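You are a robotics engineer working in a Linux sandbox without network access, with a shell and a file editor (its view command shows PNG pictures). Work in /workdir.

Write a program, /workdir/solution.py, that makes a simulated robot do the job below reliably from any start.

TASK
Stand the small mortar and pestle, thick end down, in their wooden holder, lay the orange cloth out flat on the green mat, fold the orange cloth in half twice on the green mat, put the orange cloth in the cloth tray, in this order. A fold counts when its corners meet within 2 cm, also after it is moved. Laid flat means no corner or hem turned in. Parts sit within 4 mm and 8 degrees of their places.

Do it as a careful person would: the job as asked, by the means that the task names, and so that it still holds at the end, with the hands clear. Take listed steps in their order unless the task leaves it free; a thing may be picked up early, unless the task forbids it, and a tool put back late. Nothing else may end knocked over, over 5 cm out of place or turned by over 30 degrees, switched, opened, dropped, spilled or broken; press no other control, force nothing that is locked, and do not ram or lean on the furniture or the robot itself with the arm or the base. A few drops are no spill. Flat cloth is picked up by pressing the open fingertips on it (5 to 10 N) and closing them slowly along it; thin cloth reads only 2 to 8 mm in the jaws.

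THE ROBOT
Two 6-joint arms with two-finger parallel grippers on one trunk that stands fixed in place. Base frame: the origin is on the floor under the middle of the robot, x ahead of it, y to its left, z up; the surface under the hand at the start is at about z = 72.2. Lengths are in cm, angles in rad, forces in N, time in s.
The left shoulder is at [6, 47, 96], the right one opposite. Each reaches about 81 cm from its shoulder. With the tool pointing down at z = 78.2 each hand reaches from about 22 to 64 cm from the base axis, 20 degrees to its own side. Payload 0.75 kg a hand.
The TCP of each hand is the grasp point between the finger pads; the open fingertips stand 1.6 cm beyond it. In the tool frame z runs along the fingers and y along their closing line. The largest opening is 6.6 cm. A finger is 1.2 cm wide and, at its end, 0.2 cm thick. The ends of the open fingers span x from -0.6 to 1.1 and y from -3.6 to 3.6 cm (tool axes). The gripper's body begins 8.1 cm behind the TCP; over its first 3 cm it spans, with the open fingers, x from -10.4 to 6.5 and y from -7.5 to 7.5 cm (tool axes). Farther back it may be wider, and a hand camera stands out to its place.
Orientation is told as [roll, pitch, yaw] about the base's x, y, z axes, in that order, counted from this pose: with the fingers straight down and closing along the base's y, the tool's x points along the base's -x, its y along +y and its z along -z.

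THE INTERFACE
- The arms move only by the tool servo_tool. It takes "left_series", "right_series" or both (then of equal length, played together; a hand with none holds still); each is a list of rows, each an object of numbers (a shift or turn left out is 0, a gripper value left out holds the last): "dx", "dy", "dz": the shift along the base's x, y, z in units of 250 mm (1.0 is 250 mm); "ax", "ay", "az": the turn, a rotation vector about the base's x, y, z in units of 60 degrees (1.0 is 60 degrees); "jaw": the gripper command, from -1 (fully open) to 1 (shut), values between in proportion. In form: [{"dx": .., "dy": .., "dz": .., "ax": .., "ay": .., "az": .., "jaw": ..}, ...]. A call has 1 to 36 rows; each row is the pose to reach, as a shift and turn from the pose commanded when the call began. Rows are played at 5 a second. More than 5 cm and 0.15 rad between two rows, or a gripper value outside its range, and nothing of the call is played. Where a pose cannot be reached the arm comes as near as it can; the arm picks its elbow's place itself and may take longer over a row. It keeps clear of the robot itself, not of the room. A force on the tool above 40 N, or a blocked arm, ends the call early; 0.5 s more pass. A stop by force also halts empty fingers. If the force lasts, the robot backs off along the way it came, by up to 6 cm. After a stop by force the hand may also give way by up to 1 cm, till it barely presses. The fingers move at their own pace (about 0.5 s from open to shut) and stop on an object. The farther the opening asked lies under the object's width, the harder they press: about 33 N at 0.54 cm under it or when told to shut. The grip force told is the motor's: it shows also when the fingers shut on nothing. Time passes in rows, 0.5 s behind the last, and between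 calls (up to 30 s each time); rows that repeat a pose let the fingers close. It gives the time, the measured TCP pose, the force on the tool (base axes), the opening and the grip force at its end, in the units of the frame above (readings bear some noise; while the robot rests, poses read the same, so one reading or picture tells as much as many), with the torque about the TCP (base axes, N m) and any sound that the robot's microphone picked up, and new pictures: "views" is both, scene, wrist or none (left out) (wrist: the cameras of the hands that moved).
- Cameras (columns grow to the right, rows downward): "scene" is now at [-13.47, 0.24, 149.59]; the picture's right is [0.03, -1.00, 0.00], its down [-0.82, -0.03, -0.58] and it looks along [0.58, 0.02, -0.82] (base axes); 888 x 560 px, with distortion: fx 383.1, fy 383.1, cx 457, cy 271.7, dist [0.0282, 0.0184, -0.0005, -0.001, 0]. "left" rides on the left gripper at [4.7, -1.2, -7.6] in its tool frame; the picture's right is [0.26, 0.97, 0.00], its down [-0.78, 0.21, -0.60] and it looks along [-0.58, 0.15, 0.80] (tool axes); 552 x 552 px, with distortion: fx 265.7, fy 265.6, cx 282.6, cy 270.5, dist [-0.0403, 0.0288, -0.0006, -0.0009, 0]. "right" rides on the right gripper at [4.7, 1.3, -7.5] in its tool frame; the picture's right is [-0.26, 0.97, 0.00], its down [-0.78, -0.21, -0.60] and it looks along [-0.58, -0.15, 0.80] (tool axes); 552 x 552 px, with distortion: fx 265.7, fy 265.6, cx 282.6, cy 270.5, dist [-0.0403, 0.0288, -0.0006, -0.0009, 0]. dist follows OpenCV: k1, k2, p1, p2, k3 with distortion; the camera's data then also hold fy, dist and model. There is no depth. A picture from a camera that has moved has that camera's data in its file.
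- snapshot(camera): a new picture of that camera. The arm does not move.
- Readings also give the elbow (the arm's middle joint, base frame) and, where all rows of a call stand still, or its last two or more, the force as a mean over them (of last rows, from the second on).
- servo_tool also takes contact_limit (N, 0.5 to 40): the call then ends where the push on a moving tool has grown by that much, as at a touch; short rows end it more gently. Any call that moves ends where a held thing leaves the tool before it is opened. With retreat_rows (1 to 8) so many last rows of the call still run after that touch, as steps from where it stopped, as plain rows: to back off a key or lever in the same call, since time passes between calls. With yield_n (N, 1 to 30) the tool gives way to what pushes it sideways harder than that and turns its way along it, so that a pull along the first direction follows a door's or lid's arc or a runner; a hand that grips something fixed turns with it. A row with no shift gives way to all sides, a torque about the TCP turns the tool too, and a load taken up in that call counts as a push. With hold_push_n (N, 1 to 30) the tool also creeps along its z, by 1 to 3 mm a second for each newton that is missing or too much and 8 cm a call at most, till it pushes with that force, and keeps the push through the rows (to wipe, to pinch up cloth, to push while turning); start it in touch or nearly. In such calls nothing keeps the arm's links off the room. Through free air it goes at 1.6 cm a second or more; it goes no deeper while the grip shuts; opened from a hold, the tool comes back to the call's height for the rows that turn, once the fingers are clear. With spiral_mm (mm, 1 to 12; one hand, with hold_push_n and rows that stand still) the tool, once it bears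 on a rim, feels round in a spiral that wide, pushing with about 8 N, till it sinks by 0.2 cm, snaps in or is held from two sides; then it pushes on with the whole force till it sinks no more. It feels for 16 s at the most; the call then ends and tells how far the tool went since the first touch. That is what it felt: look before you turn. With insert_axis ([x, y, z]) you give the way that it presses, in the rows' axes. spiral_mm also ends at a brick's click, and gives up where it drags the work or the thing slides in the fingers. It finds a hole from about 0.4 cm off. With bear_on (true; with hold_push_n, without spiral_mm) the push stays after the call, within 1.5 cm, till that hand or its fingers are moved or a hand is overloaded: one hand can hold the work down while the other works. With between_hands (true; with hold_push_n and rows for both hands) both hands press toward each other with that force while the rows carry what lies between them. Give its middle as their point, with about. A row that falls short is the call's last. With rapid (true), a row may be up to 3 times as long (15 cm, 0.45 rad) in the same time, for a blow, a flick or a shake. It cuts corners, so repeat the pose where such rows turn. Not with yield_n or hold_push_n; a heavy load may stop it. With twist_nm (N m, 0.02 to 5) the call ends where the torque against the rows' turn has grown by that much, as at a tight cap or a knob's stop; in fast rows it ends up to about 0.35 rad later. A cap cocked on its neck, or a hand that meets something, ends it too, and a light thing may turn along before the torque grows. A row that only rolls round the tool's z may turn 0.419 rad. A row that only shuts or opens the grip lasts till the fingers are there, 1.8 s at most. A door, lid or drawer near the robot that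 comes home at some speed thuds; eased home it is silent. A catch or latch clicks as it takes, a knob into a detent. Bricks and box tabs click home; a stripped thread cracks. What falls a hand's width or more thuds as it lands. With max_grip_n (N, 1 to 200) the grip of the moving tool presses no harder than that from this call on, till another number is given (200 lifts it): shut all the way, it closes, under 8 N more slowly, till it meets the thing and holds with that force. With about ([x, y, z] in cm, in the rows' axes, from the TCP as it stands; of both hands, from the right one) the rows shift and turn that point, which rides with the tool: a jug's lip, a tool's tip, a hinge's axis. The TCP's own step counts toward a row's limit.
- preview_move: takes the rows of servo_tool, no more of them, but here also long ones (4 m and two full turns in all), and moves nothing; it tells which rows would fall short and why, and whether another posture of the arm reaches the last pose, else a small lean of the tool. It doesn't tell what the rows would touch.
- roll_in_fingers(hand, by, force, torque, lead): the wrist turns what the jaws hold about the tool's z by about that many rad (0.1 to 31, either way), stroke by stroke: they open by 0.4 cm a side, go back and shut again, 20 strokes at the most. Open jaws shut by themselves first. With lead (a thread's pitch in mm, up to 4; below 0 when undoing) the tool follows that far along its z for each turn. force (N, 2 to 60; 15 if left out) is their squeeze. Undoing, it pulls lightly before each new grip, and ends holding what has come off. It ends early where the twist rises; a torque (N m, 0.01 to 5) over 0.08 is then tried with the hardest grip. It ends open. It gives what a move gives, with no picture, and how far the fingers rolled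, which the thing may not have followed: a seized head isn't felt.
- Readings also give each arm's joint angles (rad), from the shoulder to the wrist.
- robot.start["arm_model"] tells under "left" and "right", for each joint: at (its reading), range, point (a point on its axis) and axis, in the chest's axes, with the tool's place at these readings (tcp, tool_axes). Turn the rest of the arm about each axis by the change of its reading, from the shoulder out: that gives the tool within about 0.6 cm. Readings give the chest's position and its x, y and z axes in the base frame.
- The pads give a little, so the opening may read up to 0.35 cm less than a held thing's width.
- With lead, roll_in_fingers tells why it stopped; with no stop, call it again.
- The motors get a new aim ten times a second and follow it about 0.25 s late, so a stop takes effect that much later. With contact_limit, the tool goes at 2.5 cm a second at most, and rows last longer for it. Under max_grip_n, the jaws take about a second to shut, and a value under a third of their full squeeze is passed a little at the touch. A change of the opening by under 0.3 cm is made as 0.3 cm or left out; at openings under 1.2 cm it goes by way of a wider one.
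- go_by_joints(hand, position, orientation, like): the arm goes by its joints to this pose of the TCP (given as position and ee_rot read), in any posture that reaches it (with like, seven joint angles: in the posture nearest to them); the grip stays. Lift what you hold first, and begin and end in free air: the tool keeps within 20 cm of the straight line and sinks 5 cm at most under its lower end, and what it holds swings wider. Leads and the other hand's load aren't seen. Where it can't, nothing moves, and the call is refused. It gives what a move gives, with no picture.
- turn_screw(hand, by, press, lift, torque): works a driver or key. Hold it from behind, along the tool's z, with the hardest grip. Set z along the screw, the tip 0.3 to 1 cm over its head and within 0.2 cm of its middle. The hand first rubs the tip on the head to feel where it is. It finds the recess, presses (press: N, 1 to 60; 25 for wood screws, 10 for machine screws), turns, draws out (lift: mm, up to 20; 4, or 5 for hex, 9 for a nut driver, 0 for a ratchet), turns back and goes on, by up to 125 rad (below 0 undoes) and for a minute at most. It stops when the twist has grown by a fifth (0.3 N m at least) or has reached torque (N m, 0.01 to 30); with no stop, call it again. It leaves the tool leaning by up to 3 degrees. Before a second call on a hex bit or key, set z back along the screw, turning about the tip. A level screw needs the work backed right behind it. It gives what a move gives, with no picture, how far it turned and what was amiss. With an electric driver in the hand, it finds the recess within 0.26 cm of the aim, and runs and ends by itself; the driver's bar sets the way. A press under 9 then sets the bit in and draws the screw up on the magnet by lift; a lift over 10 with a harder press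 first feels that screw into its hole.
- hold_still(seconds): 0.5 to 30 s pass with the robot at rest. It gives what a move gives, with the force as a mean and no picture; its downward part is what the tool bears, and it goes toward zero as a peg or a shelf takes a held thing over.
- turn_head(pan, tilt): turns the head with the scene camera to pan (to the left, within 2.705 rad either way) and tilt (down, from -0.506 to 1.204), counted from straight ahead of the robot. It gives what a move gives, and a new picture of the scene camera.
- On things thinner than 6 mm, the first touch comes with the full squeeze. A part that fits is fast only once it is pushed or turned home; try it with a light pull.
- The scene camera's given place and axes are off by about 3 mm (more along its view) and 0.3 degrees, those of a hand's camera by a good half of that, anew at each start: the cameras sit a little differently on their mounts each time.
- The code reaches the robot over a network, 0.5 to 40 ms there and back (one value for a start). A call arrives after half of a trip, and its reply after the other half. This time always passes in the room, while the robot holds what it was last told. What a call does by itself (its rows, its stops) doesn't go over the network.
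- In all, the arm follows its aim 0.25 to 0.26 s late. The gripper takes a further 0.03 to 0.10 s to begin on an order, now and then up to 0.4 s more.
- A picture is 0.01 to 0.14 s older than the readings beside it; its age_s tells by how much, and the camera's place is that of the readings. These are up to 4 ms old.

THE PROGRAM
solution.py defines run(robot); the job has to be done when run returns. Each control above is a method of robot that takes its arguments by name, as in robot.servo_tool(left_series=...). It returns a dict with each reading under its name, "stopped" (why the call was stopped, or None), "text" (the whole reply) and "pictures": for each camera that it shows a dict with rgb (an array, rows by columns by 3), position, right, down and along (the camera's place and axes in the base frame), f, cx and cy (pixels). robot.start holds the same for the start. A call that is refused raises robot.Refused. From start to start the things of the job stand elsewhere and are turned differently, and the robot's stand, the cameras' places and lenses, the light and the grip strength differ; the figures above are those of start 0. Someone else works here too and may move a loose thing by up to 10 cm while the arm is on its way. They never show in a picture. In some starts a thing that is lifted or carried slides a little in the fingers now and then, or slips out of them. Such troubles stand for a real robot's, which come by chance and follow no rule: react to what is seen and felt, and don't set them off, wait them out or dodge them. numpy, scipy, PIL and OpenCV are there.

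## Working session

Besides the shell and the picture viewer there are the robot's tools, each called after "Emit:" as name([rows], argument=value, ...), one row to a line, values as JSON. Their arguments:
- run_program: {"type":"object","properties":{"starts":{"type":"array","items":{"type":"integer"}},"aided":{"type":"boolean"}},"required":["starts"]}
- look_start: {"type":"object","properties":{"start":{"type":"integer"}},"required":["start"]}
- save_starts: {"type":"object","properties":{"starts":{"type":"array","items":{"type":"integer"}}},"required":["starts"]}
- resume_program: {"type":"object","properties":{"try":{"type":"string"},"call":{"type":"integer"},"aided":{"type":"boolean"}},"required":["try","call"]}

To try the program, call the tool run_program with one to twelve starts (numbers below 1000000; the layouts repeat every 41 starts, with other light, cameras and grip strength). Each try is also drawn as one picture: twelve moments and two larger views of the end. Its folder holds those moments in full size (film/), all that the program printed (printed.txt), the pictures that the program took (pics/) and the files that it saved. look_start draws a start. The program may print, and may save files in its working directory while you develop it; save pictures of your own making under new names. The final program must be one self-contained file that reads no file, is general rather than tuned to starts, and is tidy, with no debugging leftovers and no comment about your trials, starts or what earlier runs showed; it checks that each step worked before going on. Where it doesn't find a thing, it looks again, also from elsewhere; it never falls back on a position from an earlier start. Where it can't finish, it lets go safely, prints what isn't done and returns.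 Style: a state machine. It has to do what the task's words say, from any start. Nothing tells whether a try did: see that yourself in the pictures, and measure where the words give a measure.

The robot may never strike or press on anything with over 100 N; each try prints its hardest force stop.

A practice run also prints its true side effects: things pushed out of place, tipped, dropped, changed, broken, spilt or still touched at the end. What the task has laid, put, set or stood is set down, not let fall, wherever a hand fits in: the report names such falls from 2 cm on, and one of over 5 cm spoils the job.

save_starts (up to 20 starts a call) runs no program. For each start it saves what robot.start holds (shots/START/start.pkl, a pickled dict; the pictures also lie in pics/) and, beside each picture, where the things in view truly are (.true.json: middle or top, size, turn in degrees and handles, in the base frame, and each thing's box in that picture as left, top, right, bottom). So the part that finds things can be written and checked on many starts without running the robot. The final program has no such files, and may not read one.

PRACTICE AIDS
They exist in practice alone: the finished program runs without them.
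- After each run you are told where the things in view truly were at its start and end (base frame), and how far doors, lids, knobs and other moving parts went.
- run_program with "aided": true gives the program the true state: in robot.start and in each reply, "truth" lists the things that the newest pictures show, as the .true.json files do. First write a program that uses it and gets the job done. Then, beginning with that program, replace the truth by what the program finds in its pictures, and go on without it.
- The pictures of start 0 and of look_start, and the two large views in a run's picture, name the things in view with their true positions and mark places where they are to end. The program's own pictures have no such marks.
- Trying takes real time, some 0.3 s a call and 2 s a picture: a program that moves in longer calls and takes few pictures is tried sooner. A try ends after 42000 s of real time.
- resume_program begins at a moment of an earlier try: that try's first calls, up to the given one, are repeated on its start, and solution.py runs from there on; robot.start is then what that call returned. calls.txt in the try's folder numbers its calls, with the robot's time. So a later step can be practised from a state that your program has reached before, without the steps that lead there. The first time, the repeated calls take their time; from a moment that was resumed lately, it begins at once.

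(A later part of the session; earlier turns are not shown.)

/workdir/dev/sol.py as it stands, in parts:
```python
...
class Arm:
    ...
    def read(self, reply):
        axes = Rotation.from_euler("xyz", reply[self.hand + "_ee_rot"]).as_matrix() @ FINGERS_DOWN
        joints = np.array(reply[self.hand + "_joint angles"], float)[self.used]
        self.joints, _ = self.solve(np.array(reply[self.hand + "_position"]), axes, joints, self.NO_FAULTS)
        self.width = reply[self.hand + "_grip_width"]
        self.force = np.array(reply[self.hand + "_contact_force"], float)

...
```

```bash
cd /workdir && for x in 096_start177:283 098_start221:368 101_start230:681 109_start206:486; do r=${x%:*}; n=${x#*:}; echo == $r; awk -F'[][ ]' -v n=$n '$2>=n-14 && $2<=n+25' runs/$r/log.txt | grep -v tip_near | cut -c1-190; done; cat src/30_bench.py | sed -n 55,104p
```

```text
== 096_start177
[269 t=415 r=1108] LOOK 969 [[31.27, 31.19, 30.99, 31.34], [-0.71, -0.71, -0.29, -0.89]] ([[61.6, -9.6, 72.3], [30.5, -8.1, 72.3], [32.0, 23.0, 73.0], [62.7, 20.4, 73.3]], 1.0, 73.3)
[269 t=415 r=1108]   tucks_of <496> <lambda> 0.21 -> [] 
[269 t=415 r=1108] checkpoint spread
[269 t=415 r=1108]   tucks_of <496> <lambda> 0.21 -> [] 
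[275 t=430 r=1165]   work_fingers  [3.3, 2.89, 2.47, 2.06, 1.65, 1.24, 0.83, 0.41, 0.0] 5.0 -> None ([('l', 0.22, (2, [2.5, -0.9, -1.2])), ('r', 0.26, (1, [-1.9, 0.2, -0.6]))], [2.6, 2.6])
[276 t=432 r=1173]   take_hems   [('P', 'l', [32.86, 18.5], [-1.0, 0.05], 0.06, 1), ('P', 'r', [31.36, -4.05], [-1.0, 0.05], 0.06, -1)] -> None 
[276 t=432 r=1173] checkpoint lay_from_side
[277 t=436 r=1199]   carry  -> None [('l', 0.22, (2, [1.4, 1.5, -2.2])), ('r', 0.22, (1, [-1.8, 0.2, -0.7]))]
[278 t=441 r=1225]   carry  -> None [('l', 0.22, (2, [1.5, 1.5, -2.0])), ('r', 0.26, (1, [-1.7, 0.1, -0.6]))]
[279 t=441 r=1226] VARS {'fresh': 0, 'inset': 3.6, 'stroke': 1, 'curve': 0, 'insets': [4.6, 4.5], 'lean': [[0.27, -0.06], [0.3, 0.08]]}
[281 t=444 r=1243] checkpoint judge_cloth
[283 t=449 r=1269] LOOK 129 [[14.04, 16.06, 4.77, 13.45], [0.35, -3.01, 0.57, 0.04]] ([[34.9, -38.8, 72.1], [30.0, -44.1, 98.6], [37.5, -34.2, 74.1], [37.9, -21.5, 72.6]], 0.25, 98.6)
[284 t=449 r=1271] LOOK 129 [[14.06, 16.0, 4.77, 13.5], [0.33, -2.82, 0.59, 0.06]] ([[34.9, -38.8, 72.1], [30.0, -44.3, 98.6], [37.5, -34.2, 74.2], [37.9, -21.5, 72.6]], 0.25, 98.6)
[284 t=449 r=1271] checkpoint spread
[284 t=449 r=1272] checkpoint draw_out
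[286 t=453 r=1297] TROUBLE Trouble the cloth is not where it was @ draw_out take_hems hover_over aim
[287 t=453 r=1298] checkpoint recover
[290 t=460 r=1305] checkpoint judge_cloth
[291 t=460 r=1306] LOOK 175 [[15.07, 22.69, 22.24, 1.31], [-0.13, -2.62, -5.16, 0.22]] ([[35.8, -38.9, 72.1], [24.3, -45.4, 63.4], [39.7, -34.5, 74.8], [38.1, -20.7, 72.5]], 0.33, 77.6)
[292 t=460 r=1307] LOOK 175 [[15.05, 22.74, 22.28, 1.28], [-0.13, -2.61, -5.22, 0.21]] ([[35.8, -38.9, 72.1], [24.3, -45.4, 63.4], [39.7, -34.5, 74.8], [38.1, -20.7, 72.5]], 0.33, 77.6)
[292 t=460 r=1307] checkpoint draw_out
[294 t=463 r=1310] TROUBLE Trouble the cloth is not where it was @ draw_out take_hems hover_over aim
[295 t=463 r=1311] checkpoint recover
[299 t=467 r=1316] LOOK 175 [[15.05, 22.74, 22.28, 1.28], [-0.13, -2.61, -5.21, 0.21]] ([[35.8, -38.9, 72.1], [24.3, -45.4, 63.4], [39.7, -34.5, 74.8], [38.1, -20.7, 72.5]], 0.33, 77.6)
[299 t=467 r=1316] checkpoint draw_out
[304 t=481 r=1408]   work_fingers  [3.3, 2.89, 2.47, 2.06, 1.65, 1.24, 0.83, 0.41, 0.0] 5.0 -> None ([('r', 0.22, None)], [2.6])
[305 t=482 r=1419]   take_hems   [('P', 'r', [26.77, -34.79], [-0.89, 0.46], -0.02, 1)] -> None 
[305 t=482 r=1419] checkpoint lay_from_tip
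[306 t=485 r=1435]   carry  -> None [('r', 0.22, None)]
[307 t=488 r=1454]   carry  -> None [('r', 0.22, None)]
[308 t=492 r=1483]   carry  -> None [('r', 0.22, (2, [-1.6, -6.3, -2.5]))]
== 098_start221
[358 t=538 r=1534]   work_fingers  [3.3, 2.89, 2.47, 2.06, 1.65, 1.24, 0.83, 0.41, 0.0] 5.0 -> None ([('l', 0.28, (3, [1.9, -2.4, -0.5])), ('r', 0.2, (1, [2.1, 0.7, -0.1]))], [2.6, 2.6])
[359 t=539 r=1544]   take_hems   [('P', 'l', [47.24, 30.19], [-0.79, 0.61], 0.06, 1), ('P', 'r', [28.07, 5.07], [-0.79, 0.61], 0.06, 1)] -> None 
[359 t=539 r=1544] checkpoint lay_from_side
[360 t=544 r=1578]   carry  14.0 -> None [('l', 0.25, (3, [2.6, -1.8, -0.6])), ('r', 0.2, (1, [2.0, 0.1, 0.6]))]
[361 t=548 r=1607]   carry  14.0 -> None [('l', 0.25, (3, [3.0, -1.3, -0.2])), ('r', 0.2, (1, [1.5, 1.1, -1.3]))]
[363 t=552 r=1634]   carry  18 -> None [('l', 0.25, (3, [2.7, -1.0, -0.1])), ('r', 0.2, (1, [2.3, 0.6, 0.7]))]
[364 t=556 r=1657]   carry  14.0 -> None [('l', 0.25, (3, [2.9, -1.1, -0.2])), ('r', 0.2, (1, [1.9, 1.1, -0.6]))]
[366 t=559 r=1671] checkpoint judge_cloth
[368 t=562 r=1692] LOOK 348 [[24.58, 37.25, 14.85, 9.48], [0.72, -1.25, -1.15, -0.41]] ([[33.5, 37.1, 74.0], [37.1, 23.6, 73.0], [23.0, 44.6, 72.5], [26.4, 44.2, 99.6]], 0.18, 99.6)
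[368 t=562 r=1692] checkpoint spread
[368 t=562 r=1694] checkpoint draw_out
[373 t=573 r=1729] TEXT left hand out of reach, approached as far as the arm can: row 6 (row 6: the arm would meet the robot's body; short by 0.1 cm and 0.0 rad)
[374 t=574 r=1740]   work_fingers  [3.3, 2.89, 2.47, 2.06, 1.65, 1.24, 0.83, 0.41, 0.0] 5.0 -> None ([('l', 0.6, (2, [1.0, -0.3, 0.9]))], [2.6])
[375 t=575 r=1751]   take_hems   [('P', 'l', [23.99, 46.43], [-0.83, 0.56], -0.46, 1)] -> None 
[375 t=575 r=1751] checkpoint lay_from_tip
[376 t=579 r=1770]   carry  14.0 -> None [('l', 0.25, (3, [0.4, 5.4, 5.8]))]
[377 t=583 r=1796]   carry  18 -> None [('l', 0.25, None)]
[378 t=588 r=1830]   carry  14.0 -> None [('l', 0.25, (3, [-2.5, 7.3, 0.6]))]
[380 t=591 r=1850] checkpoint judge_cloth
[382 t=594 r=1859] LOOK 372 [[19.63, 16.47, 17.35, 40.5], [-4.69, -0.25, -0.82, -4.73]] ([[47.1, 16.1, 72.6], [35.3, 11.3, 73.1], [56.6, 24.0, 72.1], [56.0, 38.1, 72.1]], 0.38, 76.8)
[382 t=594 r=1859] checkpoint spread
[388 t=610 r=1934]   work_fingers  [3.3, 2.89, 2.47, 2.06, 1.65, 1.24, 0.83, 0.41, 0.0] 5.0 -> None ([('l', 0.2, (3, [3.0, -0.7, 0.1])), ('r', 0.12, (1, [-0.1, 1.1, -1.0]))], [2.6, 2.6])
[389 t=611 r=1942]   take_hems   [('P', 'l', [55.23, 35.75], [-0.81, 0.59], 0.06, 1), ('P', 'r', [37.38, 12.13], [-0.81, 0.59], 0.46, 1)] -> None 
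[389 t=611 r=1942] checkpoint lay_from_side
[390 t=616 r=1971]   carry  14.0 -> None [('l', 0.2, (3, [4.4, -0.0, 0.1])), ('r', 0.12, (1, [-0.4, 0.5, -0.7]))]
[391 t=621 r=1995]   carry  14.0 -> None [('l', 0.2, (3, [3.3, 0.5, 0.7])), ('r', 0.12, (1, [-1.0, 0.6, -0.7]))]
[393 t=624 r=2022]   carry  18 -> None [('l', 0.2, (3, [4.2, 0.2, 0.8])), ('r', 0.12, (1, [-0.4, 0.5, -0.7]))]
== 101_start230
[681 t=1189 r=2534] LOOK 367 [[0.85, 53.19, 44.61, 19.16], [-5.62, -4.85, -11.47, 0.08]] ([[21.8, -27.1, 74.1], [31.3, -22.8, 88.1], [31.8, -24.6, 87.3], [23.7, -26.9, 74.4]], 0.11, 97.3)
[681 t=1189 r=2534] checkpoint spread
[681 t=1189 r=2534] checkpoint draw_out
[684 t=1201 r=2606]   work_fingers  [6.6, 6.0, 5.4, 4.8, 4.2, 3.6, 3.0, 2.4, 1.8, 1.2, 0.6, 0.0] 5.0 -> None ([('r', 0.32, (2, [-2.3, -2.3, -0.3]))], [])
[685 t=1203 r=2622]   carry  -> None [('r', 0.32, (2, [-2.2, -2.7, 7.1]))]
[685 t=1203 r=2622]   take_pleat   <453> -> None 
[685 t=1203 r=2622] checkpoint lay_from_tip
[686 t=1207 r=2645]   carry  -> None [('r', 0.3, None)]
[687 t=1209 r=2657]   carry  -> None [('r', 0.3, None)]
[688 t=1214 r=2677]   carry  -> None [('r', 0.3, (2, [-3.3, -6.3, -3.7]))]
[690 t=1216 r=2689] checkpoint judge_cloth
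[692 t=1221 r=2699] LOOK 171 [[13.75, 16.97, 11.11, 12.31], [-1.44, -1.69, -1.61, 0.05]] ([[38.8, -1.3, 72.3], [41.7, 5.0, 73.5], [41.4, 6.2, 73.5], [38.0, -4.4, 72.3]], 0.18, 78.9)
[692 t=1221 r=2699] checkpoint spread
[698 t=1236 r=2732]   work_fingers  [3.3, 2.89, 2.47, 2.06, 1.65, 1.24, 0.83, 0.41, 0.0] 5.0 -> None ([('l', 0.35, (2, [2.1, 0.4, 0.7])), ('r', 0.21, (3, [-0.5, -0.8, 0.4]))], [2.6, 2.6])
[699 t=1238 r=2736]   take_hems   [('P', 'l', [42.12, 7.4], [0.99, -0.14], 0.28, -1), ('P', 'r', [39.23, -3.44], [0.99, -0.14], 0.28, -1)] -> None 
[699 t=1238 r=2736] checkpoint lay_from_side
[700 t=1242 r=2748]   carry  -> None [('l', 0.18, (2, [0.8, -0.6, 3.9])), ('r', 0.18, (3, [-1.9, 2.1, 0.1]))]
[701 t=1246 r=2761]   carry  -> None [('l', 0.18, (2, [2.2, 1.7, -0.3])), ('r', 0.18, (3, [-1.0, -1.8, 0.2]))]
[703 t=1250 r=2773]   carry  -> None [('l', 0.18, (1, [2.5, -0.1, 4.9])), ('r', 0.18, (3, [-1.8, 2.1, 0.9]))]
[704 t=1254 r=2788]   carry  -> None [('l', 0.18, (2, [3.2, 0.9, 0.5])), ('r', 0.18, (3, [-1.1, -1.6, 0.5]))]
[706 t=1257 r=2803] checkpoint judge_cloth
== 109_start206
[473 t=888 r=2482] LOOK 433 [[23.19, 41.39, 12.97, 19.11], [0.03, -4.67, -1.64, -0.38]] ([[46.8, 5.7, 73.0], [32.0, 16.2, 73.2], [48.7, 42.4, 72.6], [47.8, 13.5, 73.8]], 0.44, 75.4)
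[473 t=888 r=2482] PAIRS [(3, 0, 1.0, 7.8, 0.8)] 7.9
[473 t=888 r=2482] checkpoint spread
[473 t=888 r=2483] checkpoint draw_out
[478 t=900 r=2512]   work_fingers  [3.3, 2.89, 2.47, 2.06, 1.65, 1.24, 0.83, 0.41, 0.0] 5.0 -> None ([('l', 0.93, (0, [-0.2, 0.2, -0.4]))], [2.6])
[479 t=901 r=2517]   take_hems   [('P', 'l', [46.55, 5.38], [0.99, 0.11], -0.1, 1)] -> None 
[479 t=901 r=2517] checkpoint lay_from_tip
[480 t=906 r=2537]   carry  -> None [('l', 0.9, (0, [0.7, -0.1, -0.0]))]
[481 t=909 r=2552]   carry  -> None [('l', 0.35, (0, [0.8, 0.1, -0.5]))]
[482 t=914 r=2585]   carry  -> None [('l', 0.35, (0, [1.1, -0.0, -0.4]))]
[484 t=917 r=2597] checkpoint judge_cloth
[486 t=920 r=2613] LOOK 443 [[20.8, 38.79, 20.23, 14.71], [-0.35, -1.75, 0.08, -0.25]] ([[27.8, 43.6, 97.1], [28.1, 43.3, 72.1], [41.8, 22.7, 72.4], [30.7, 39.6, 72.4]], 0.32, 98.7)
[486 t=920 r=2613] checkpoint spread
[486 t=920 r=2614] checkpoint draw_out
[491 t=936 r=2669]   work_fingers  [3.3, 2.89, 2.47, 2.06, 1.65, 1.24, 0.83, 0.41, 0.0] 5.0 -> None ([('l', 0.22, (2, [1.0, 0.7, -1.3]))], [2.6])
[492 t=937 r=2674]   take_hems   [('P', 'l', [41.99, 24.79], [0.96, -0.27], 0.02, 1)] -> None 
[492 t=937 r=2674] checkpoint lay_from_tip
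[493 t=941 r=2688]   carry  -> None [('l', 0.22, (2, [1.5, 0.0, -1.2]))]
[494 t=944 r=2702]   carry  -> None [('l', 0.22, (2, [1.2, 0.1, -1.4]))]
[495 t=949 r=2728]   carry  -> None [('l', 0.22, (2, [1.5, 0.1, -1.3]))]
[497 t=952 r=2738] checkpoint judge_cloth
[499 t=955 r=2742] LOOK 315 [[13.34, 19.21, 18.77, 37.75], [-1.49, -1.04, -0.71, -5.79]] ([[44.4, 2.6, 72.6], [43.7, 9.1, 75.9], [47.4, 35.5, 72.1], [41.3, 5.0, 73.7]], 0.33, 75.9)
[499 t=955 r=2742] checkpoint spread
[505 t=970 r=2826]   work_fingers  [3.3, 2.89, 2.47, 2.06, 1.65, 1.24, 0.83, 0.41, 0.0] 5.0 -> None ([('l', 0.26, (2, [1.4, -0.3, -0.6])), ('r', 0.26, (3, [2.5, -0.8, -2.3]))], [2.6, 2.6])
[506 t=971 r=2836]   take_hems   [('P', 'l', [48.6, 32.57], [-0.96, 0.28], 0.06, 1), ('P', 'r', [40.99, 10.28], [-0.96, 0.28], 0.42, 1)] -> None 
[506 t=971 r=2836] checkpoint lay_from_side
[507 t=976 r=2869]   carry  -> None [('l', 0.26, (2, [1.3, -0.3, -1.4])), ('r', 0.26, (0, [6.4, 1.4, 3.4]))]
[508 t=981 r=2902]   carry  -> None [('l', 0.26, (2, [1.4, -0.4, -1.6])), ('r', 0.26, (0, [2.8, 5.0, -3.4]))]
[510 t=985 r=2928]   carry  -> None [('l', 0.26, (2, [1.2, -0.5, -1.5])), ('r', 0.26, (0, [6.7, 1.0, 3.2]))]
[511 t=989 r=2949]   carry  -> None [('l', 0.26, (2, [1.4, -0.6, -1.6])), ('r', 0.26, (0, [3.0, 5.2, -2.3]))]
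        self.boxes["holder"] = (middle + xy - self.seat(piece)[:2], *rest)

    def skyline(self, places, margin, ignoring):
        """Heights along a way that clear everything near it, with one rise and one fall."""
        tops = np.max([self.covers(name, places, margin) * box[3]
                       for name, box in self.boxes.items() if name != ignoring], 0, initial=MAT_Z)
        return np.minimum(np.maximum.accumulate(tops), np.maximum.accumulate(tops[::-1])[::-1])

    def has_room(self, hand_pose, opening, ignoring=("cloth",), spare=0.0):
        points = hand_points(hand_pose, opening)
        x, _, z = points.T
        blocked = (x < DECK_X + spare) & (z < DECK_Z)
        blocked |= x > self.mat[0] + MAT_HALF[0] + np.where(z < MAT_Z + 4, 4, 6.5) - spare
        blocked |= (z < MAT_Z + 1.5) & (norm(points - hand_pose[:3]) > 7)
        for name, box in self.boxes.items():
            if name not in ignoring:
                blocked |= self.covers(name, points, 0.7 + spare) & (z < box[3] + 0.7)
        return not blocked.any()


def parked(hand):
    return pose((28, 44 * SIDE[hand]), 98, -0.3 * SIDE[hand])


def reachable(rig, paths):
    return {hand: [rig.arms[hand].within_reach(each) for each in np.atleast_2d(path)] for hand, path in paths.items()}


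def travel(rig, paths, **options):
    """A move that nothing should stop."""
    stopped = rig.move(reachable(rig, paths), **options)
    if stopped:
        raise Trouble(stopped)


def holds(rig, hand, least_width=0.01):
    return rig.arms[hand].opening == 0 and rig.arms[hand].width > least_width


def withdraw(rig, hands=HANDS):
    """Takes open hands up and out of the scene camera's view."""
    paths = {}
    for hand in hands:
        now = rig.arms[hand].goal
        if norm(now - parked(hand)) > 0.5:
            paths[hand] = [backed_off(now, np.clip(82 - now[2], 0, 9)), parked(hand)]
    if paths:
        travel(rig, paths)
```

```bash
cd /workdir && awk -F'[][ ]' '$2>=305 && $2<=325' runs/111_start216/log.txt | cut -c1-230; echo; awk -F'[][ ]' '$2>=552 && $2<=565' runs/111_start215/log.txt | cut -c1-230; cat dev/q9.py; sed -n 306,362p src/80_job.py
```

```text
[307 t=412 r=857]   work_fingers  [1.3, 1.89, 2.48, 3.07, 3.66, 4.24, 4.83, 5.42, 6.01, 6.6] 3.0 -> None ([('l', 6.6, (3, [0.9, -0.5, -1.0]))], [])
[308 t=413 r=860]   iron   [22.97, 20.21] [-1.0, -0.03] 1 -> None 
[311 t=420 r=879]   work_fingers  [1.3, 1.89, 2.48, 3.07, 3.66, 4.24, 4.83, 5.42, 6.01, 6.6] 3.0 -> None ([('l', 6.6, None)], [])
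[312 t=421 r=883]   iron   [23.78, 13.22] [-1.0, -0.03] 1 -> None 
[315 t=426 r=901] TEXT left hand out of reach, approached as far as the arm can: row 11 (row 11: the arm would meet the robot's body; short by 0.2 cm and 0.0 rad)
[316 t=429 r=912]   work_fingers  [1.3, 1.89, 2.48, 3.07, 3.66, 4.24, 4.83, 5.42, 6.01, 6.6] 3.0 -> None ([('l', 6.57, (3, [7.3, -0.7, -0.8]))], [])
[317 t=430 r=915] TEXT left hand out of reach, approached as far as the arm can: row 1 (row 1: the arm would meet the robot's body; short by 1.6 cm and 0.0 rad)
[317 t=430 r=915] TROUBLE Trouble a hand fell short @ smooth iron travel
[318 t=430 r=916] checkpoint recover
[321 t=437 r=924] checkpoint judge_cloth
[322 t=437 r=925] LOOK 858 [[26.62, 31.22, 28.9, 30.69], [-0.35, 0.05, -0.84, -0.66]] ([[26.7, -10.3, 72.3], [49.9, -8.3, 72.5], [50.7, 21.9, 73.9], [25.1, 20.1, 72.5]], 0.84, 74.7)
[322 t=437 r=925]   tucks_of <475> <lambda> 0.21 -> [[[57.44, -7.62], [1.0, -0.04], 4.47], [[57.23, -0.58], [1.0, -0.04], 3.96], [[57.02, 6.47], [1.0, -0.04], 3.44], [[56.81, 13.51], [1.0, -0.04], 2.93], [[56.6, 20.55], [1.0, -0.0
[322 t=437 r=925] checkpoint smooth
[322 t=437 r=925]   tucks_of <475> <lambda> 0.21 -> [[[57.44, -7.62], [1.0, -0.04], 4.47], [[57.23, -0.58], [1.0, -0.04], 3.96], [[57.02, 6.47], [1.0, -0.04], 3.44], [[56.81, 13.51], [1.0, -0.04], 2.93], [[56.6, 20.55], [1.0, -0.0
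[322 t=437 r=926]   tucks_of <475> <lambda> 0.21 -> [[[57.44, -7.62], [1.0, -0.04], 4.47], [[57.23, -0.58], [1.0, -0.04], 3.96], [[57.02, 6.47], [1.0, -0.04], 3.44], [[56.81, 13.51], [1.0, -0.04], 2.93], [[56.6, 20.55], [1.0, -0.0
[322 t=437 r=926]   tucks_of <475> <lambda> 0.21 -> [[[57.44, -7.62], [1.0, -0.04], 4.47], [[57.23, -0.58], [1.0, -0.04], 3.96], [[57.02, 6.47], [1.0, -0.04], 3.44], [[56.81, 13.51], [1.0, -0.04], 2.93], [[56.6, 20.55], [1.0, -0.0
[325 t=446 r=950]   work_fingers  [1.3, 1.89, 2.48, 3.07, 3.66, 4.24, 4.83, 5.42, 6.01, 6.6] 3.0 -> None ([('r', 6.6, (1, [0.8, -3.8, -0.2]))], [])

[552 t=947 r=2663] LOOK 649 [[27.58, 24.18, 33.07, 20.69], [-0.55, 0.01, -1.62, -5.15]] ([[38.3, 6.2, 72.3], [58.1, 0.3, 73.8], [56.1, 16.9, 75.2], [31.3, 15.0, 72.4]], 0.66, 75.3)
[552 t=947 r=2663] checkpoint spread
[557 t=962 r=2699]   slide   <406> [44.81, 8.06] [36.03, 6.83] 1.56 -> None 
[558 t=962 r=2700] LOOK 624 [[20.37, 27.12, 24.9, 30.93], [-4.84, -0.81, -0.36, -0.57]] ([[38.6, 1.9, 72.3], [48.4, 19.7, 73.6], [27.7, 20.0, 74.6], [28.1, -3.0, 72.4]], 0.63, 74.8)
[558 t=962 r=2700] checkpoint spread
[560 t=966 r=2705]   tip_near   [28.88, 20.31] -> [28.06, 20.21] 
[561 t=966 r=2706]   tip_near   [25.87, -4.3] -> [24.7, -3.96] 
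[561 t=966 r=2706] TROUBLE Trouble there is no room to take the cloth @ spread take_hems
[562 t=966 r=2708] checkpoint recover
[565 t=974 r=2714] checkpoint judge_cloth
from vw import *
import re
run,a,b=sys.argv[1],int(sys.argv[2]),int(sys.argv[3]); d='/workdir/runs/'+run
L=open(d+'/log.txt').read(); cks=[(int(m[1]),m[2]) for m in re.finditer(r'\[(\d+) .*checkpoint (\w+)',L)]; ims=[]
bench=ck(run,cks[-1][0])[0].bench
for (n,s),(n2,s2) in zip(cks,cks[1:]):
    if s!='judge_cloth' or not a<=n<=b: continue
    f=[f for k in range(n,n+4) for f in glob.glob(f'{d}/v/{k:03d}_scene.pkl')]
    if not f: continue
    v=load(f[0]); g=grid_round((42,4),(24,24),0.2,72.3); im=np.ascontiguousarray(sample(v.rgb,v.pixels(g)).transpose(1,0,2)[::-1,::-1])
    px=lambda p:(int(120-(p[1]-4)*5),int(120-(p[0]-42)*5))
    t=thing(v,'orange cloth')
    for c,col in zip(t['own_corners'],((255,0,0),(0,0,255),(255,255,255),(255,0,255))): cv2.circle(im,px(c),3,col,1)
    cv2.putText(im,f"{n} {s2[:6]} {t['lies_open']}",(2,234),0,0.55,(255,255,0),1); ims.append(im)
mont(ims[:40],cols=8,size=(240,240))
            sides = [(-shunning * min(norm(corners[ends] - worst).min(), 20), corners[ends], insets[ends])
                     for ends in ([i - 1, i] for i in range(4))]
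        else:
            sides = []
            for doubt, ends, angles in likely_hems(self.outline, self.shade):
                leading = left_of(unit(ends[0] - ends[1])) @ self.laid_along
                sides.append((doubt + 2 * max(0.0, leading - 0.4), ends, inset_at(angles)))
        nearness = 0.15 if self.slid else 0.01
        sides.sort(key=lambda side: side[0] + nearness * side[1][:, 0].mean() + self.dice.uniform(0, 0.1))
        return [side[1:] for side in sides[:5]]

    def spread(self):
        """Takes the cloth by both ends of a side."""
        rig, bench = self.rig, self.bench
        for ends, insets in self.sides_to_take():
            plans = (side_pinches(rig, bench, ends, 1, insets + more) for more in product((0, 2.3), repeat=2))
            self.pinches = next(filter(None, plans), None)
            if self.pinches:
                self.spread_from.append(self.open_share)
                self.smoothed, self.slid = [], 0
                take_hems(rig, bench, self.pinches)
                return self.lay_from_side
            if self.slid < 2 and self.open_share > 0.62 - 0.1 * self.slid:
                self.slid += 1
                middle, angle = self.outline.mean(0), wrap(-np.pi / 2 - bearing(ends[1] - ends[0]))
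                goal = (NEAR_HEM_X + 1, self.lane()) - turned(ends.mean(0) - middle, angle)
                slide(rig, bench, self.outline, middle, goal, 1.08 * angle)
                self.see_cloth()
                self.laid_along = turned(self.laid_along, angle)
                return self.spread
        return self.draw_out

    def lay_from_side(self):
        """Hangs the cloth from both hands and lays it ahead on the mat; one that turns out short is laid nearer."""
        rig, bench, pinches = self.rig, self.bench, self.pinches
        angle = squaring(pinches)
        middle = (pinches[0].spot + pinches[1].spot) / 2
        forward = np.sign(turned(pinches[0].out, angle)[0])
        for pinch in pinches:
            pinch.lean = max(pinch.lean, 0.05)

        def through(stations):
            return {pinch.hand: [pinch.posed(xy + turned(pinch.spot - middle, swing), z, lean * forward, swing)
                                 for xy, z, lean, swing in stations] for pinch in pinches}

        def laying(end_x):
            return [(start + (gone, 0), MAT_Z + 1.1 + left, 0.008 * gone, angle)
                    for gone, left in laying_curve(end_x - start[0], 30.5)]

        half_width = max(norm(pinches[1].spot - middle), 13.0)
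        lane = max(np.clip(-12, bench.mat[1] - 15, bench.mat[1] - 11) + half_width, 9 - half_width)
        centre = np.array([36.0, lane])
        start = np.array([max(21.0, bench.mat[0] - MAT_HALF[0] + 1), lane])
        carry(rig, through([(middle + share * (centre - middle), 80 + 26 * share ** 0.7, 0, share * angle)
                            for share in (0.1, 0.4, 0.7, 1.0)]))
        draw_taut(rig, pinches)
        across = 47 + abs(lane) - norm(pinches[1].spot - middle)
```

```bash
cd /workdir/dev && python3 q9.py 111_start215 0 700
```

```text
(no output)
```

View /tmp/m.png

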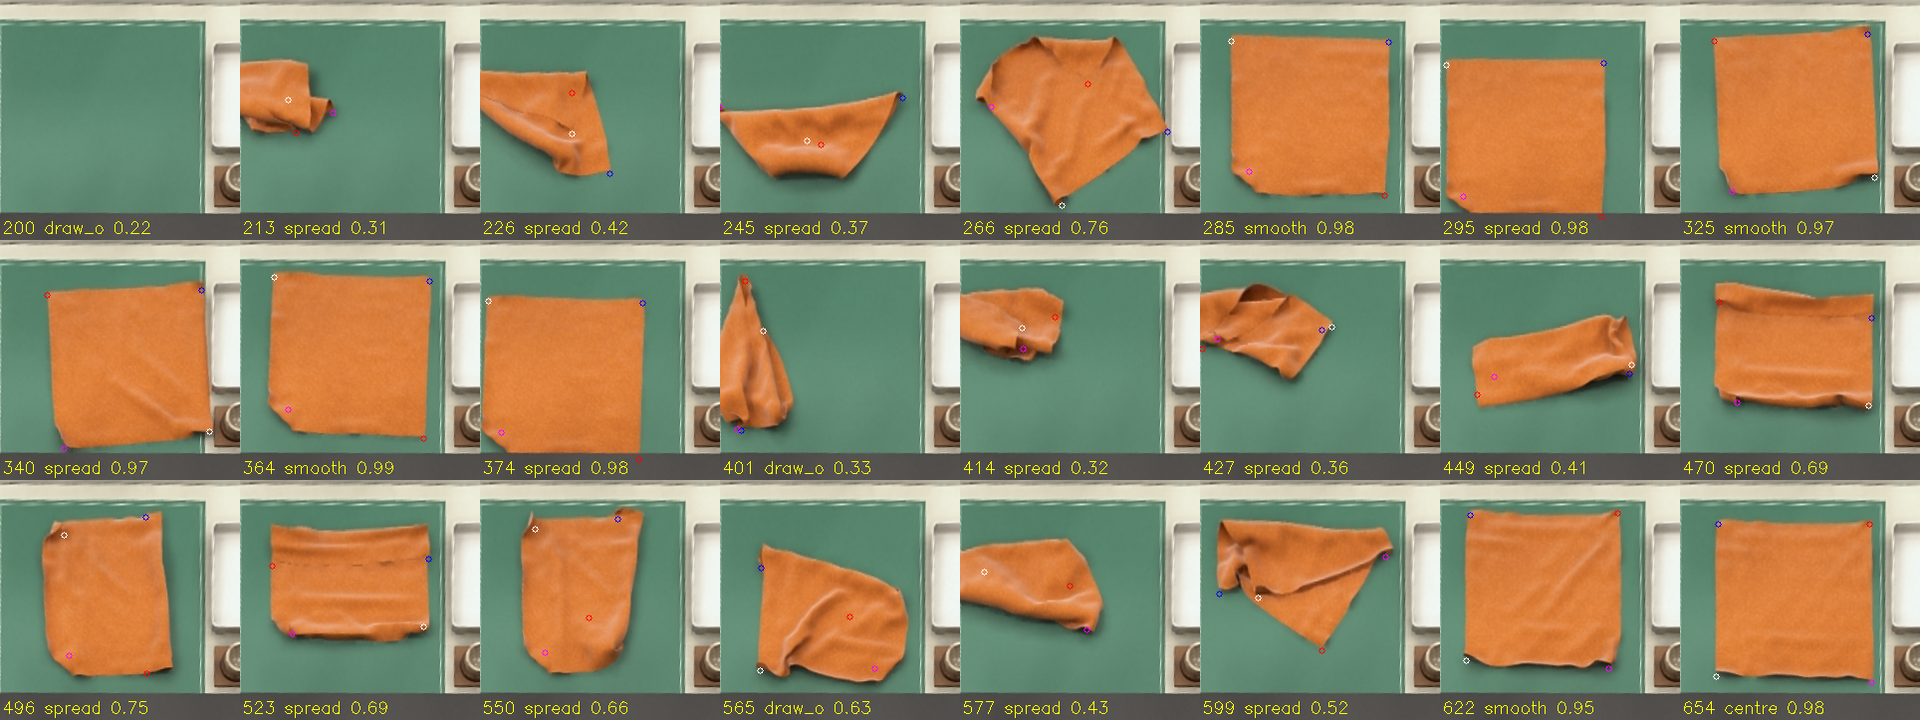

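```bash
cd /workdir && awk -F'[][ ]' '$2>=364 && $2<=404' runs/111_start215/log.txt | cut -c1-230; awk -F'[][ ]' '$2>=285 && $2<=297' runs/111_start215/log.txt | cut -c1-230;
```

```text
[364 t=568 r=1407] checkpoint judge_cloth
[366 t=572 r=1415] LOOK 983 [[31.52, 31.71, 31.52, 31.29], [-0.21, -0.34, -0.57, -3.72]] ([[26.2, -8.9, 72.3], [57.7, -10.0, 72.4], [58.5, 21.1, 72.5], [32.0, 18.4, 72.5]], 0.99, 73.7)
[366 t=572 r=1415]   tucks_of <495> <lambda> 0.23 -> [[[27.92, 22.45], [-0.68, 0.73], 3.72]] 
[366 t=572 r=1415] checkpoint smooth
[366 t=572 r=1415]   tucks_of <495> <lambda> 0.23 -> [[[27.92, 22.45], [-0.68, 0.73], 3.72]] 
[366 t=572 r=1415]   tucks_of <495> <lambda> 0.23 -> [[[27.92, 22.45], [-0.68, 0.73], 3.72]] 
[366 t=572 r=1415]   tucks_of <495> <lambda> 0.23 -> [[[27.92, 22.45], [-0.68, 0.73], 3.72]] 
[369 t=581 r=1431]   work_fingers  [1.3, 1.89, 2.48, 3.07, 3.66, 4.24, 4.83, 5.42, 6.01, 6.6] 3.0 -> None ([('l', 6.49, (3, [-0.3, 4.0, 0.1]))], [])
[370 t=582 r=1434]   iron   [29.85, 20.36] [-0.68, 0.73] 1 -> None 
[373 t=588 r=1452]   work_fingers  [1.3, 1.89, 2.48, 3.07, 3.66, 4.24, 4.83, 5.42, 6.01, 6.6] 3.0 -> None ([('l', 6.49, (3, [-0.7, 3.9, 0.2]))], [])
[374 t=589 r=1456]   iron   [27.51, 22.89] [-0.68, 0.73] 1 -> None 
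[374 t=589 r=1456] checkpoint judge_cloth
[376 t=592 r=1460] LOOK 966 [[30.34, 31.52, 31.49, 31.69], [-0.32, -0.33, -0.69, -3.44]] ([[22.0, -3.8, 72.3], [53.3, -4.6, 72.5], [53.7, 26.4, 72.5], [27.3, 23.8, 72.3]], 0.98, 73.7)
[381 t=604 r=1484]   slide   <488> [38.81, 11.41] [41.48, 5.55] 0.04 -> None 
[382 t=604 r=1485] LOOK 981 [[31.72, 31.59, 31.46, 31.34], [-0.31, -0.49, -0.81, -3.5]] ([[24.2, -7.1, 72.3], [55.6, -9.9, 72.4], [57.6, 21.0, 72.3], [31.0, 20.2, 72.4]], 0.99, 73.6)
[382 t=604 r=1485]   tucks_of <493> <lambda> 0.25 -> [[[27.38, 24.07], [-0.64, 0.77], 3.5]] 
[382 t=604 r=1486]   tucks_of <493> <lambda> 0.25 -> [[[27.38, 24.07], [-0.64, 0.77], 3.5]] 
[382 t=604 r=1486] checkpoint spread
[382 t=604 r=1486]   tucks_of <493> <lambda> 0.25 -> [[[27.38, 24.07], [-0.64, 0.77], 3.5]] 
[384 t=608 r=1490]   tip_near   [24.63, -7.15] -> [24.53, -7.23] 
[385 t=608 r=1491]   tip_near   [56.19, -10.24] -> [56.39, -9.95] 
[388 t=619 r=1536]   work_fingers  [3.3, 2.89, 2.47, 2.06, 1.65, 1.24, 0.83, 0.41, 0.0] 5.0 -> None ([('l', 0.17, (0, [1.1, 0.1, -1.2])), ('r', 0.41, (1, [-0.5, -0.7, 0.2]))], [2.6, 2.6])
[389 t=621 r=1543] STOPPED stopped in row 4 (right hand): the held thing left the tool; the commanded pose is now the measured one
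[390 t=622 r=1547]   take_hems   [('P', 'l', [27.66, -6.29], [-0.1, -1.0], 0.14, 1), ('P', 'r', [54.25, -8.7], [-0.1, -1.0], -0.22, -1)] -> None 
[390 t=622 r=1547] checkpoint lay_from_side
[391 t=626 r=1560]   carry  -> None [('l', 0.1, (0, [0.9, -0.3, -1.1])), ('r', 0.07, None)]
[398 t=636 r=1594]   carry  -> None [('l', 0.1, (0, [0.8, -0.4, -1.2])), ('r', 0.07, None)]
[401 t=638 r=1603] checkpoint judge_cloth
[403 t=643 r=1608] LOOK 319 [[32.74, 21.37, 10.0, 16.76], [-4.76, -0.18, 0.43, -0.39]] ([[57.8, 22.9, 73.0], [27.8, 23.7, 72.3], [47.8, 19.4, 72.4], [28.0, 24.6, 72.3]], 0.33, 75.7)
[403 t=643 r=1608] checkpoint draw_out
[285 t=399 r=953] checkpoint judge_cloth
[287 t=403 r=959] LOOK 965 [[30.93, 31.75, 31.81, 30.73], [-0.72, -0.4, -0.47, -3.48]] ([[26.7, -9.0, 72.6], [57.5, -9.8, 72.3], [57.8, 21.7, 72.7], [31.5, 18.2, 72.4]], 0.98, 73.6)
[287 t=403 r=959]   tucks_of <488> <lambda> 0.21 -> [[[27.05, 21.43], [-0.71, 0.7], 3.48]] 
[287 t=403 r=959] checkpoint smooth
[287 t=403 r=959]   tucks_of <488> <lambda> 0.21 -> [[[27.05, 21.43], [-0.71, 0.7], 3.48]] 
[287 t=403 r=959]   tucks_of <488> <lambda> 0.21 -> [[[27.05, 21.43], [-0.71, 0.7], 3.48]] 
[287 t=403 r=959]   tucks_of <488> <lambda> 0.21 -> [[[27.05, 21.43], [-0.71, 0.7], 3.48]] 
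[290 t=414 r=981]   work_fingers  [1.3, 1.89, 2.48, 3.07, 3.66, 4.24, 4.83, 5.42, 6.01, 6.6] 3.0 -> None ([('l', 6.53, (3, [0.8, -3.5, 0.2]))], [])
[291 t=415 r=984]   iron   [28.74, 19.77] [-0.71, 0.7] 1 -> None 
[294 t=421 r=1000]   work_fingers  [1.3, 1.89, 2.48, 3.07, 3.66, 4.24, 4.83, 5.42, 6.01, 6.6] 3.0 -> None ([('l', 6.49, (3, [1.0, -4.0, 0.1]))], [])
[295 t=422 r=1002]   iron   [26.62, 21.86] [-0.71, 0.7] 1 -> None 
[295 t=422 r=1002] checkpoint judge_cloth
[297 t=426 r=1007] LOOK 957 [[30.84, 31.47, 30.63, 31.59], [-0.74, -0.36, -0.38, -2.75]] ([[22.6, -4.4, 72.5], [53.4, -4.8, 72.3], [52.9, 26.7, 72.6], [26.6, 23.4, 72.4]], 0.98, 73.6)
```

```bash
cd /workdir && python3 - <<'E'
import glob,re
for f in sorted(glob.glob('runs/*/log.txt')):
    if int(f.split('/')[1][:3])<95: continue
    L=open(f,errors='ignore').read().split('\n')
    tr={}
    for l in open(f.replace('log.txt','trace.txt')):
        tr[int(l.split()[0])]=l
    st=''
    for i,l in enumerate(L):
        if m:=re.search(r'checkpoint (\w+)',l): st=m[1]
        if 'held thing left' in l and 'STOPPED' in l and 'piece' not in st:
            n=int(re.match(r'\[(\d+)',l)[1]); h='r' if 'right' in l else 'l'
            def w(k):
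                m=re.search(r'\| '+h+r' \[[^|]*w([-\d.]+)',tr.get(k,'')); return m[1] if m else '-'
            nxt=[re.sub(r'\[\d+ t=\d+ r=\d+\]\s*','',x)[:60] for x in L[i+1:i+7] if 'TROUBLE' in x][:1]
            print(f.split('/')[1],n,st,h,[w(k) for k in range(n-1,n+4)],nxt)
E
```

```text
096_start176 266 spread l ['0.0', '0.0', '0.0', '6.57', '-'] []
096_start180 237 lay_from_side r ['0.17', '0.0', '-', '6.6', '6.6'] ['TROUBLE Trouble the cloth slipped out of the fingers @ lay_f']
096_start181 232 spread l ['0.0', '0.0', '0.0', '6.6', '-'] []
096_start184 408 spread l ['0.0', '0.0', '0.0', '6.56', '-'] []
096_start187 297 spread r ['0.14', '0.03', '0.03', '0.03', '0.03'] []
098_start218 202 draw_out l ['0.07', '0.0', '0.0', '6.59', '-'] []
098_start221 319 spread l ['0.0', '0.0', '0.0', '6.6', '-'] []
098_start222 284 spread r ['0.15', '0.06', '0.06', '0.06', '0.06'] []
098_start225 765 spread r ['0.19', '0.0', '0.0', '6.59', '-'] []Traceback (most recent call last):
  File "<stdin>", line 6, in <module>
FileNotFoundError: [Errno 2] No such file or directory: 'runs/099_start217/trace.txt'
```

```bash
cd /workdir && cat > dev/s1.py <<'E'
import glob,re,os,collections
H=collections.Counter()
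for f in sorted(glob.glob('runs/*/log.txt')):
    if int(f.split('/')[1][:3])<95 or not os.path.exists(f.replace('log.txt','trace.txt')): continue
    L=open(f,errors='ignore').read().split('\n')
    tr={}
    for l in open(f.replace('log.txt','trace.txt')):
        tr[int(l.split()[0])]=l
    st=''
    for i,l in enumerate(L):
        if m:=re.search(r'checkpoint (\w+)',l): st=m[1]
        if ' carry ' in l:
            for x in re.findall(r"\('[lr]', ([\d.]+)",l):
                if float(x)<0.16: H[float(x)]+=1
                if float(x)<0.1: print('   low',f.split('/')[1],l[:150])
        if 'held thing left' in l and 'STOPPED' in l and 'piece' not in st:
            n=int(re.match(r'\[(\d+)',l)[1]); h='r' if 'right' in l else 'l'
            def w(k):
                m=re.search(r'\| '+h+r' \[[^|]*w([-\d.]+)',tr.get(k,'')); return m[1] if m else '-'
            nxt=[re.sub(r'\[\d+ t=\d+ r=\d+\]\s*','',x)[:60] for x in L[i+1:i+7] if 'TROUBLE' in x][:1]
            if w(n)!='0.0': print(f.split('/')[1],n,st,h,[w(k) for k in range(n-1,n+4)],nxt)
print(sorted(H.items()))
E
python3 dev/s1.py | cut -c1-200 | awk '!(/low/ && seen[$2 substr($3,1,3)]++)'
```

```text
   low 096_start176 [339 t=505 r=1345]   carry  -> None [('l', 0.18, (0, [3.8, 1.3, -0.6])), ('r', 0.08, (1, [-0.4, 3.0, 0.2]))]
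   low 096_start176 [340 t=509 r=1369]   carry  -> None [('l', 0.18, (0, [2.4, 2.2, -0.3])), ('r', 0.08, (1, [0.8, 1.6, 0.9]))]
   low 096_start176 [425 t=694 r=1986]   carry  -> None [('l', 0.07, (3, [1.5, 0.1, -0.5])), ('r', 0.2, (0, [1.7, -1.1, 0.5]))]
096_start187 297 spread r ['0.14', '0.03', '0.03', '0.03', '0.03'] []
   low 096_start187 [299 t=490 r=1614]   carry  -> None [('l', 0.38, (0, [-1.1, -0.3, 3.6])), ('r', 0.03, None)]
   low 096_start187 [300 t=494 r=1636]   carry  -> None [('l', 0.38, (0, [-1.1, -1.6, -0.9])), ('r', 0.03, None)]
098_start222 284 spread r ['0.15', '0.06', '0.06', '0.06', '0.06'] []
   low 098_start222 [286 t=429 r=1098]   carry  14.0 -> None [('l', 0.27, (3, [2.6, -2.0, -1.8])), ('r', 0.06, None)]
   low 101_start230 [254 t=360 r=516]   carry  -> None [('l', 0.16, (3, [1.1, -1.5, 0.5])), ('r', 0.07, (0, [0.7, -0.0, -0.3]))]
101_start230 366 spread r ['0.14', '0.07', '0.07', '0.07', '0.07'] []
   low 101_start230 [368 t=580 r=901]   carry  -> None [('l', 0.23, (2, [2.3, -1.0, -0.5])), ('r', 0.07, None)]
   low 101_start232 [922 t=1726 r=4246]   carry  -> None [('l', 0.19, (2, [0.6, 0.8, -1.1])), ('r', 0.04, (1, [-1.1, 0.7, -1.2]))]
   low 101_start232 [1039 t=1982 r=4774]   carry  -> None [('l', 0.27, (0, [-2.8, 1.2, -1.1])), ('r', 0.08, (3, [-2.4, 0.9, -0.3]))]
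   low 101_start232 [1209 t=2318 r=5401]   carry  -> None [('l', 0.19, (2, [0.6, 0.9, -1.2])), ('r', 0.08, (3, [0.9, -0.8, -1.2]))]
101_start233 1379 lay_from_side r ['0.25', '0.06', '0.06', '0.06', '-'] []
   low 101_start233 [1380 t=2748 r=6203]   carry  -> None [('l', 1.08, (0, [1.8, -1.4, 3.5])), ('r', 0.06, None)]
101_start247 1548 fold_once l ['0.19', '0.1', '0.1', '0.1', '-'] []
   low 101_start249 [1141 t=2260 r=4972]   carry  -> None [('l', 0.17, (0, [2.0, -0.8, -1.5])), ('r', 0.02, (3, [0.9, 0.7, -1.0]))]
   low 101_start249 [1534 t=3051 r=6332]   carry  -> None [('l', 0.05, (1, [0.8, -0.4, -1.1])), ('r', 0.14, (0, [1.3, 0.8, -1.1]))]
102_start68 282 spread r ['0.1', '0.03', '0.03', '0.03', '0.03'] []
   low 102_start68 [284 t=433 r=1182]   carry  -> None [('l', 0.2, (3, [0.5, 0.8, -0.6])), ('r', 0.03, None)]
   low 102_start69 [217 t=297 r=719]   carry  -> None [('l', 0.2, (0, [1.0, -0.5, -1.1])), ('r', 0.06, (1, [-0.8, -0.5, -0.7]))]
103_start142 201 spread l ['0.16', '0.05', '0.05', '0.05', '0.05'] []
   low 103_start142 [203 t=258 r=496]   carry  -> None [('l', 0.05, None), ('r', 0.3, (0, [3.3, 2.2, -0.3]))]
   low 109_start148 [644 t=1175 r=3483]   carry  -> None [('l', 0.2, (1, [0.1, -0.4, -2.0])), ('r', 0.09, (0, [0.8, 0.0, -1.3]))]
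   low 109_start207 [692 t=1312 r=3955]   carry  -> None [('l', 0.18, (2, [-0.8, -0.3, -0.8])), ('r', 0.05, (3, [1.0, 0.1, -1.0]))]
110_start208 256 spread l ['0.15', '0.06', '0.06', '0.06', '0.06'] []
   low 110_start208 [258 t=344 r=997]   carry  -> None [('l', 0.06, None), ('r', 0.24, (1, [0.9, -0.8, -0.6]))]
   low 110_start208 [268 t=355 r=1051]   carry  -> None [('l', 0.06, None), ('r', 0.24, (1, [0.9, -0.7, -1.0]))]
   low 110_start208 [439 t=718 r=2346]   carry  -> None [('l', 0.21, (2, [1.4, -0.5, -0.2])), ('r', 0.09, (1, [1.5, -0.3, -0.4]))]
111_start215 389 spread r ['0.41', '0.07', '0.07', '0.07', '0.07'] []
   low 111_start215 [391 t=626 r=1560]   carry  -> None [('l', 0.1, (0, [0.9, -0.3, -1.1])), ('r', 0.07, None)]
[(0.02, 2), (0.03, 6), (0.04, 2), (0.05, 6), (0.06, 8), (0.07, 7), (0.08, 5), (0.09, 2), (0.1, 24), (0.11, 19), (0.12, 59), (0.13, 46), (0.14, 148), (0.15, 186)]
```

```bash
cd /workdir && cat dev/build.sh; cat dev/devhead.py 2>/dev/null | head -5; ls dev | tr '\n' ' ' | cut -c1-1500; grep -h -A3 "held thing left" runs/1*/log.txt | grep -B1 -A1 -i "mortar\|pestle" | cut -c1-160 | head -20
```

```text
#!/bin/bash
# build.sh [experiment files...]: development solution.py
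cd /workdir; cat src/*.py dev/harness.py "$@" > solution.py; cat src/*.py > dev/sol.py; python3 -m py_compile solution.py; date
a1.py a2.py a3.py a4.py a5.py a6.py b build.sh c1.py e1.py e10.py e11.py e12.py e13.py e14.py e15.py e16.py e17.py e18.py e19.py e2.py e20.py e21.py e22.py e23.py e24.py e25.py e26.py e27.py e28.py e29.py e3.py e30.py e31.py e32.py e33.py e34.py e35.py e36.py e37.py e38.py e39.py e4.py e40.py e41.py e42.py e43.py e44.py e45.py e46.py e47.py e48.py e49.py e5.py e6.py e7.py e8.py e9.py f1.py f10.py f11.py f12.py f13.py f14.py f15.py f16.py f17.py f18.py f19.py f2.py f20.py f21.py f22.py f23.py f24.py f25.py f3.py f4.py f5.py f6.py f7.py f8.py f9.py flat.py g1.py g10.py g10b.py g11.py g12.py g13.py g14.py g15.py g2.py g3.py g4.py g5.py g6.py g7.py g8.py g9.py geo.py h1.py h2.py h3.py harness.py lg lib0.py mont.py names.py ocol.py old_60_v3.py old_80_v3.py p10.py p11.py p12.py p13.py p9.py plot.py put.py q1.py q2.py q3.py q4.py q5.py q6.py q7.py q8.py q9.py r1.py r10.py r11.py r12.py r13.py r14.py r15.py r2.py r3.py r4.py r5.py r6.py r7.py r8.py r9.py s1.py seq.py seq2.py side.py sol.py src_v083 src_v085 src_v101 src_v102 src_v109 src_v110 sub.py t.py t1.py t10.py t11.py t12.py t13.py t14.py t2.py t3.py t4.py t5.py t6.py t7.py t8.py t9.py tips.py tm.py top.py tr.sh vw.py xcal.py xcloth.py xfilm.py xjob.py xpiece.py xrub.py xscoop.py xstroke.py xtrial.py z.py z2.py z3.py z4.py z5.py zside.py 
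[54 t=64 r=72] STOPPED stopped in row 8 (left hand): the held thing left the tool; the commanded pose is now the measured one
[54 t=64 r=72] TROUBLE Trouble the mortar slipped out of the fingers @ relay_piece take_piece convey
[55 t=64 r=73] checkpoint recover
--
[76 t=79 r=92] STOPPED stopped in row 1 (left hand): the held thing left the tool; the commanded pose is now the measured one
[76 t=79 r=92] TROUBLE Trouble the mortar slipped out of the fingers @ relay_piece take_piece convey
[77 t=79 r=93] checkpoint recover
--
[100 t=119 r=128] STOPPED stopped in row 2 (left hand): the held thing left the tool; the commanded pose is now the measured one
[100 t=119 r=128] TROUBLE Trouble the mortar slipped out of the fingers @ relay_piece take_piece convey
[101 t=119 r=129] checkpoint recover
--
[156 t=181 r=185] STOPPED stopped in row 6 (right hand): the held thing left the tool; the commanded pose is now the measured one
[156 t=181 r=185] TROUBLE Trouble the mortar slipped out of the fingers @ seat_piece take_piece convey
[157 t=181 r=186] checkpoint recover
--
[120 t=136 r=192] STOPPED stopped in row 5 (left hand): the held thing left the tool; the commanded pose is now the measured one
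[120 t=136 r=192] TROUBLE Trouble the pestle slipped out of the fingers @ relay_piece take_piece convey
[121 t=136 r=193] checkpoint recover
--
```

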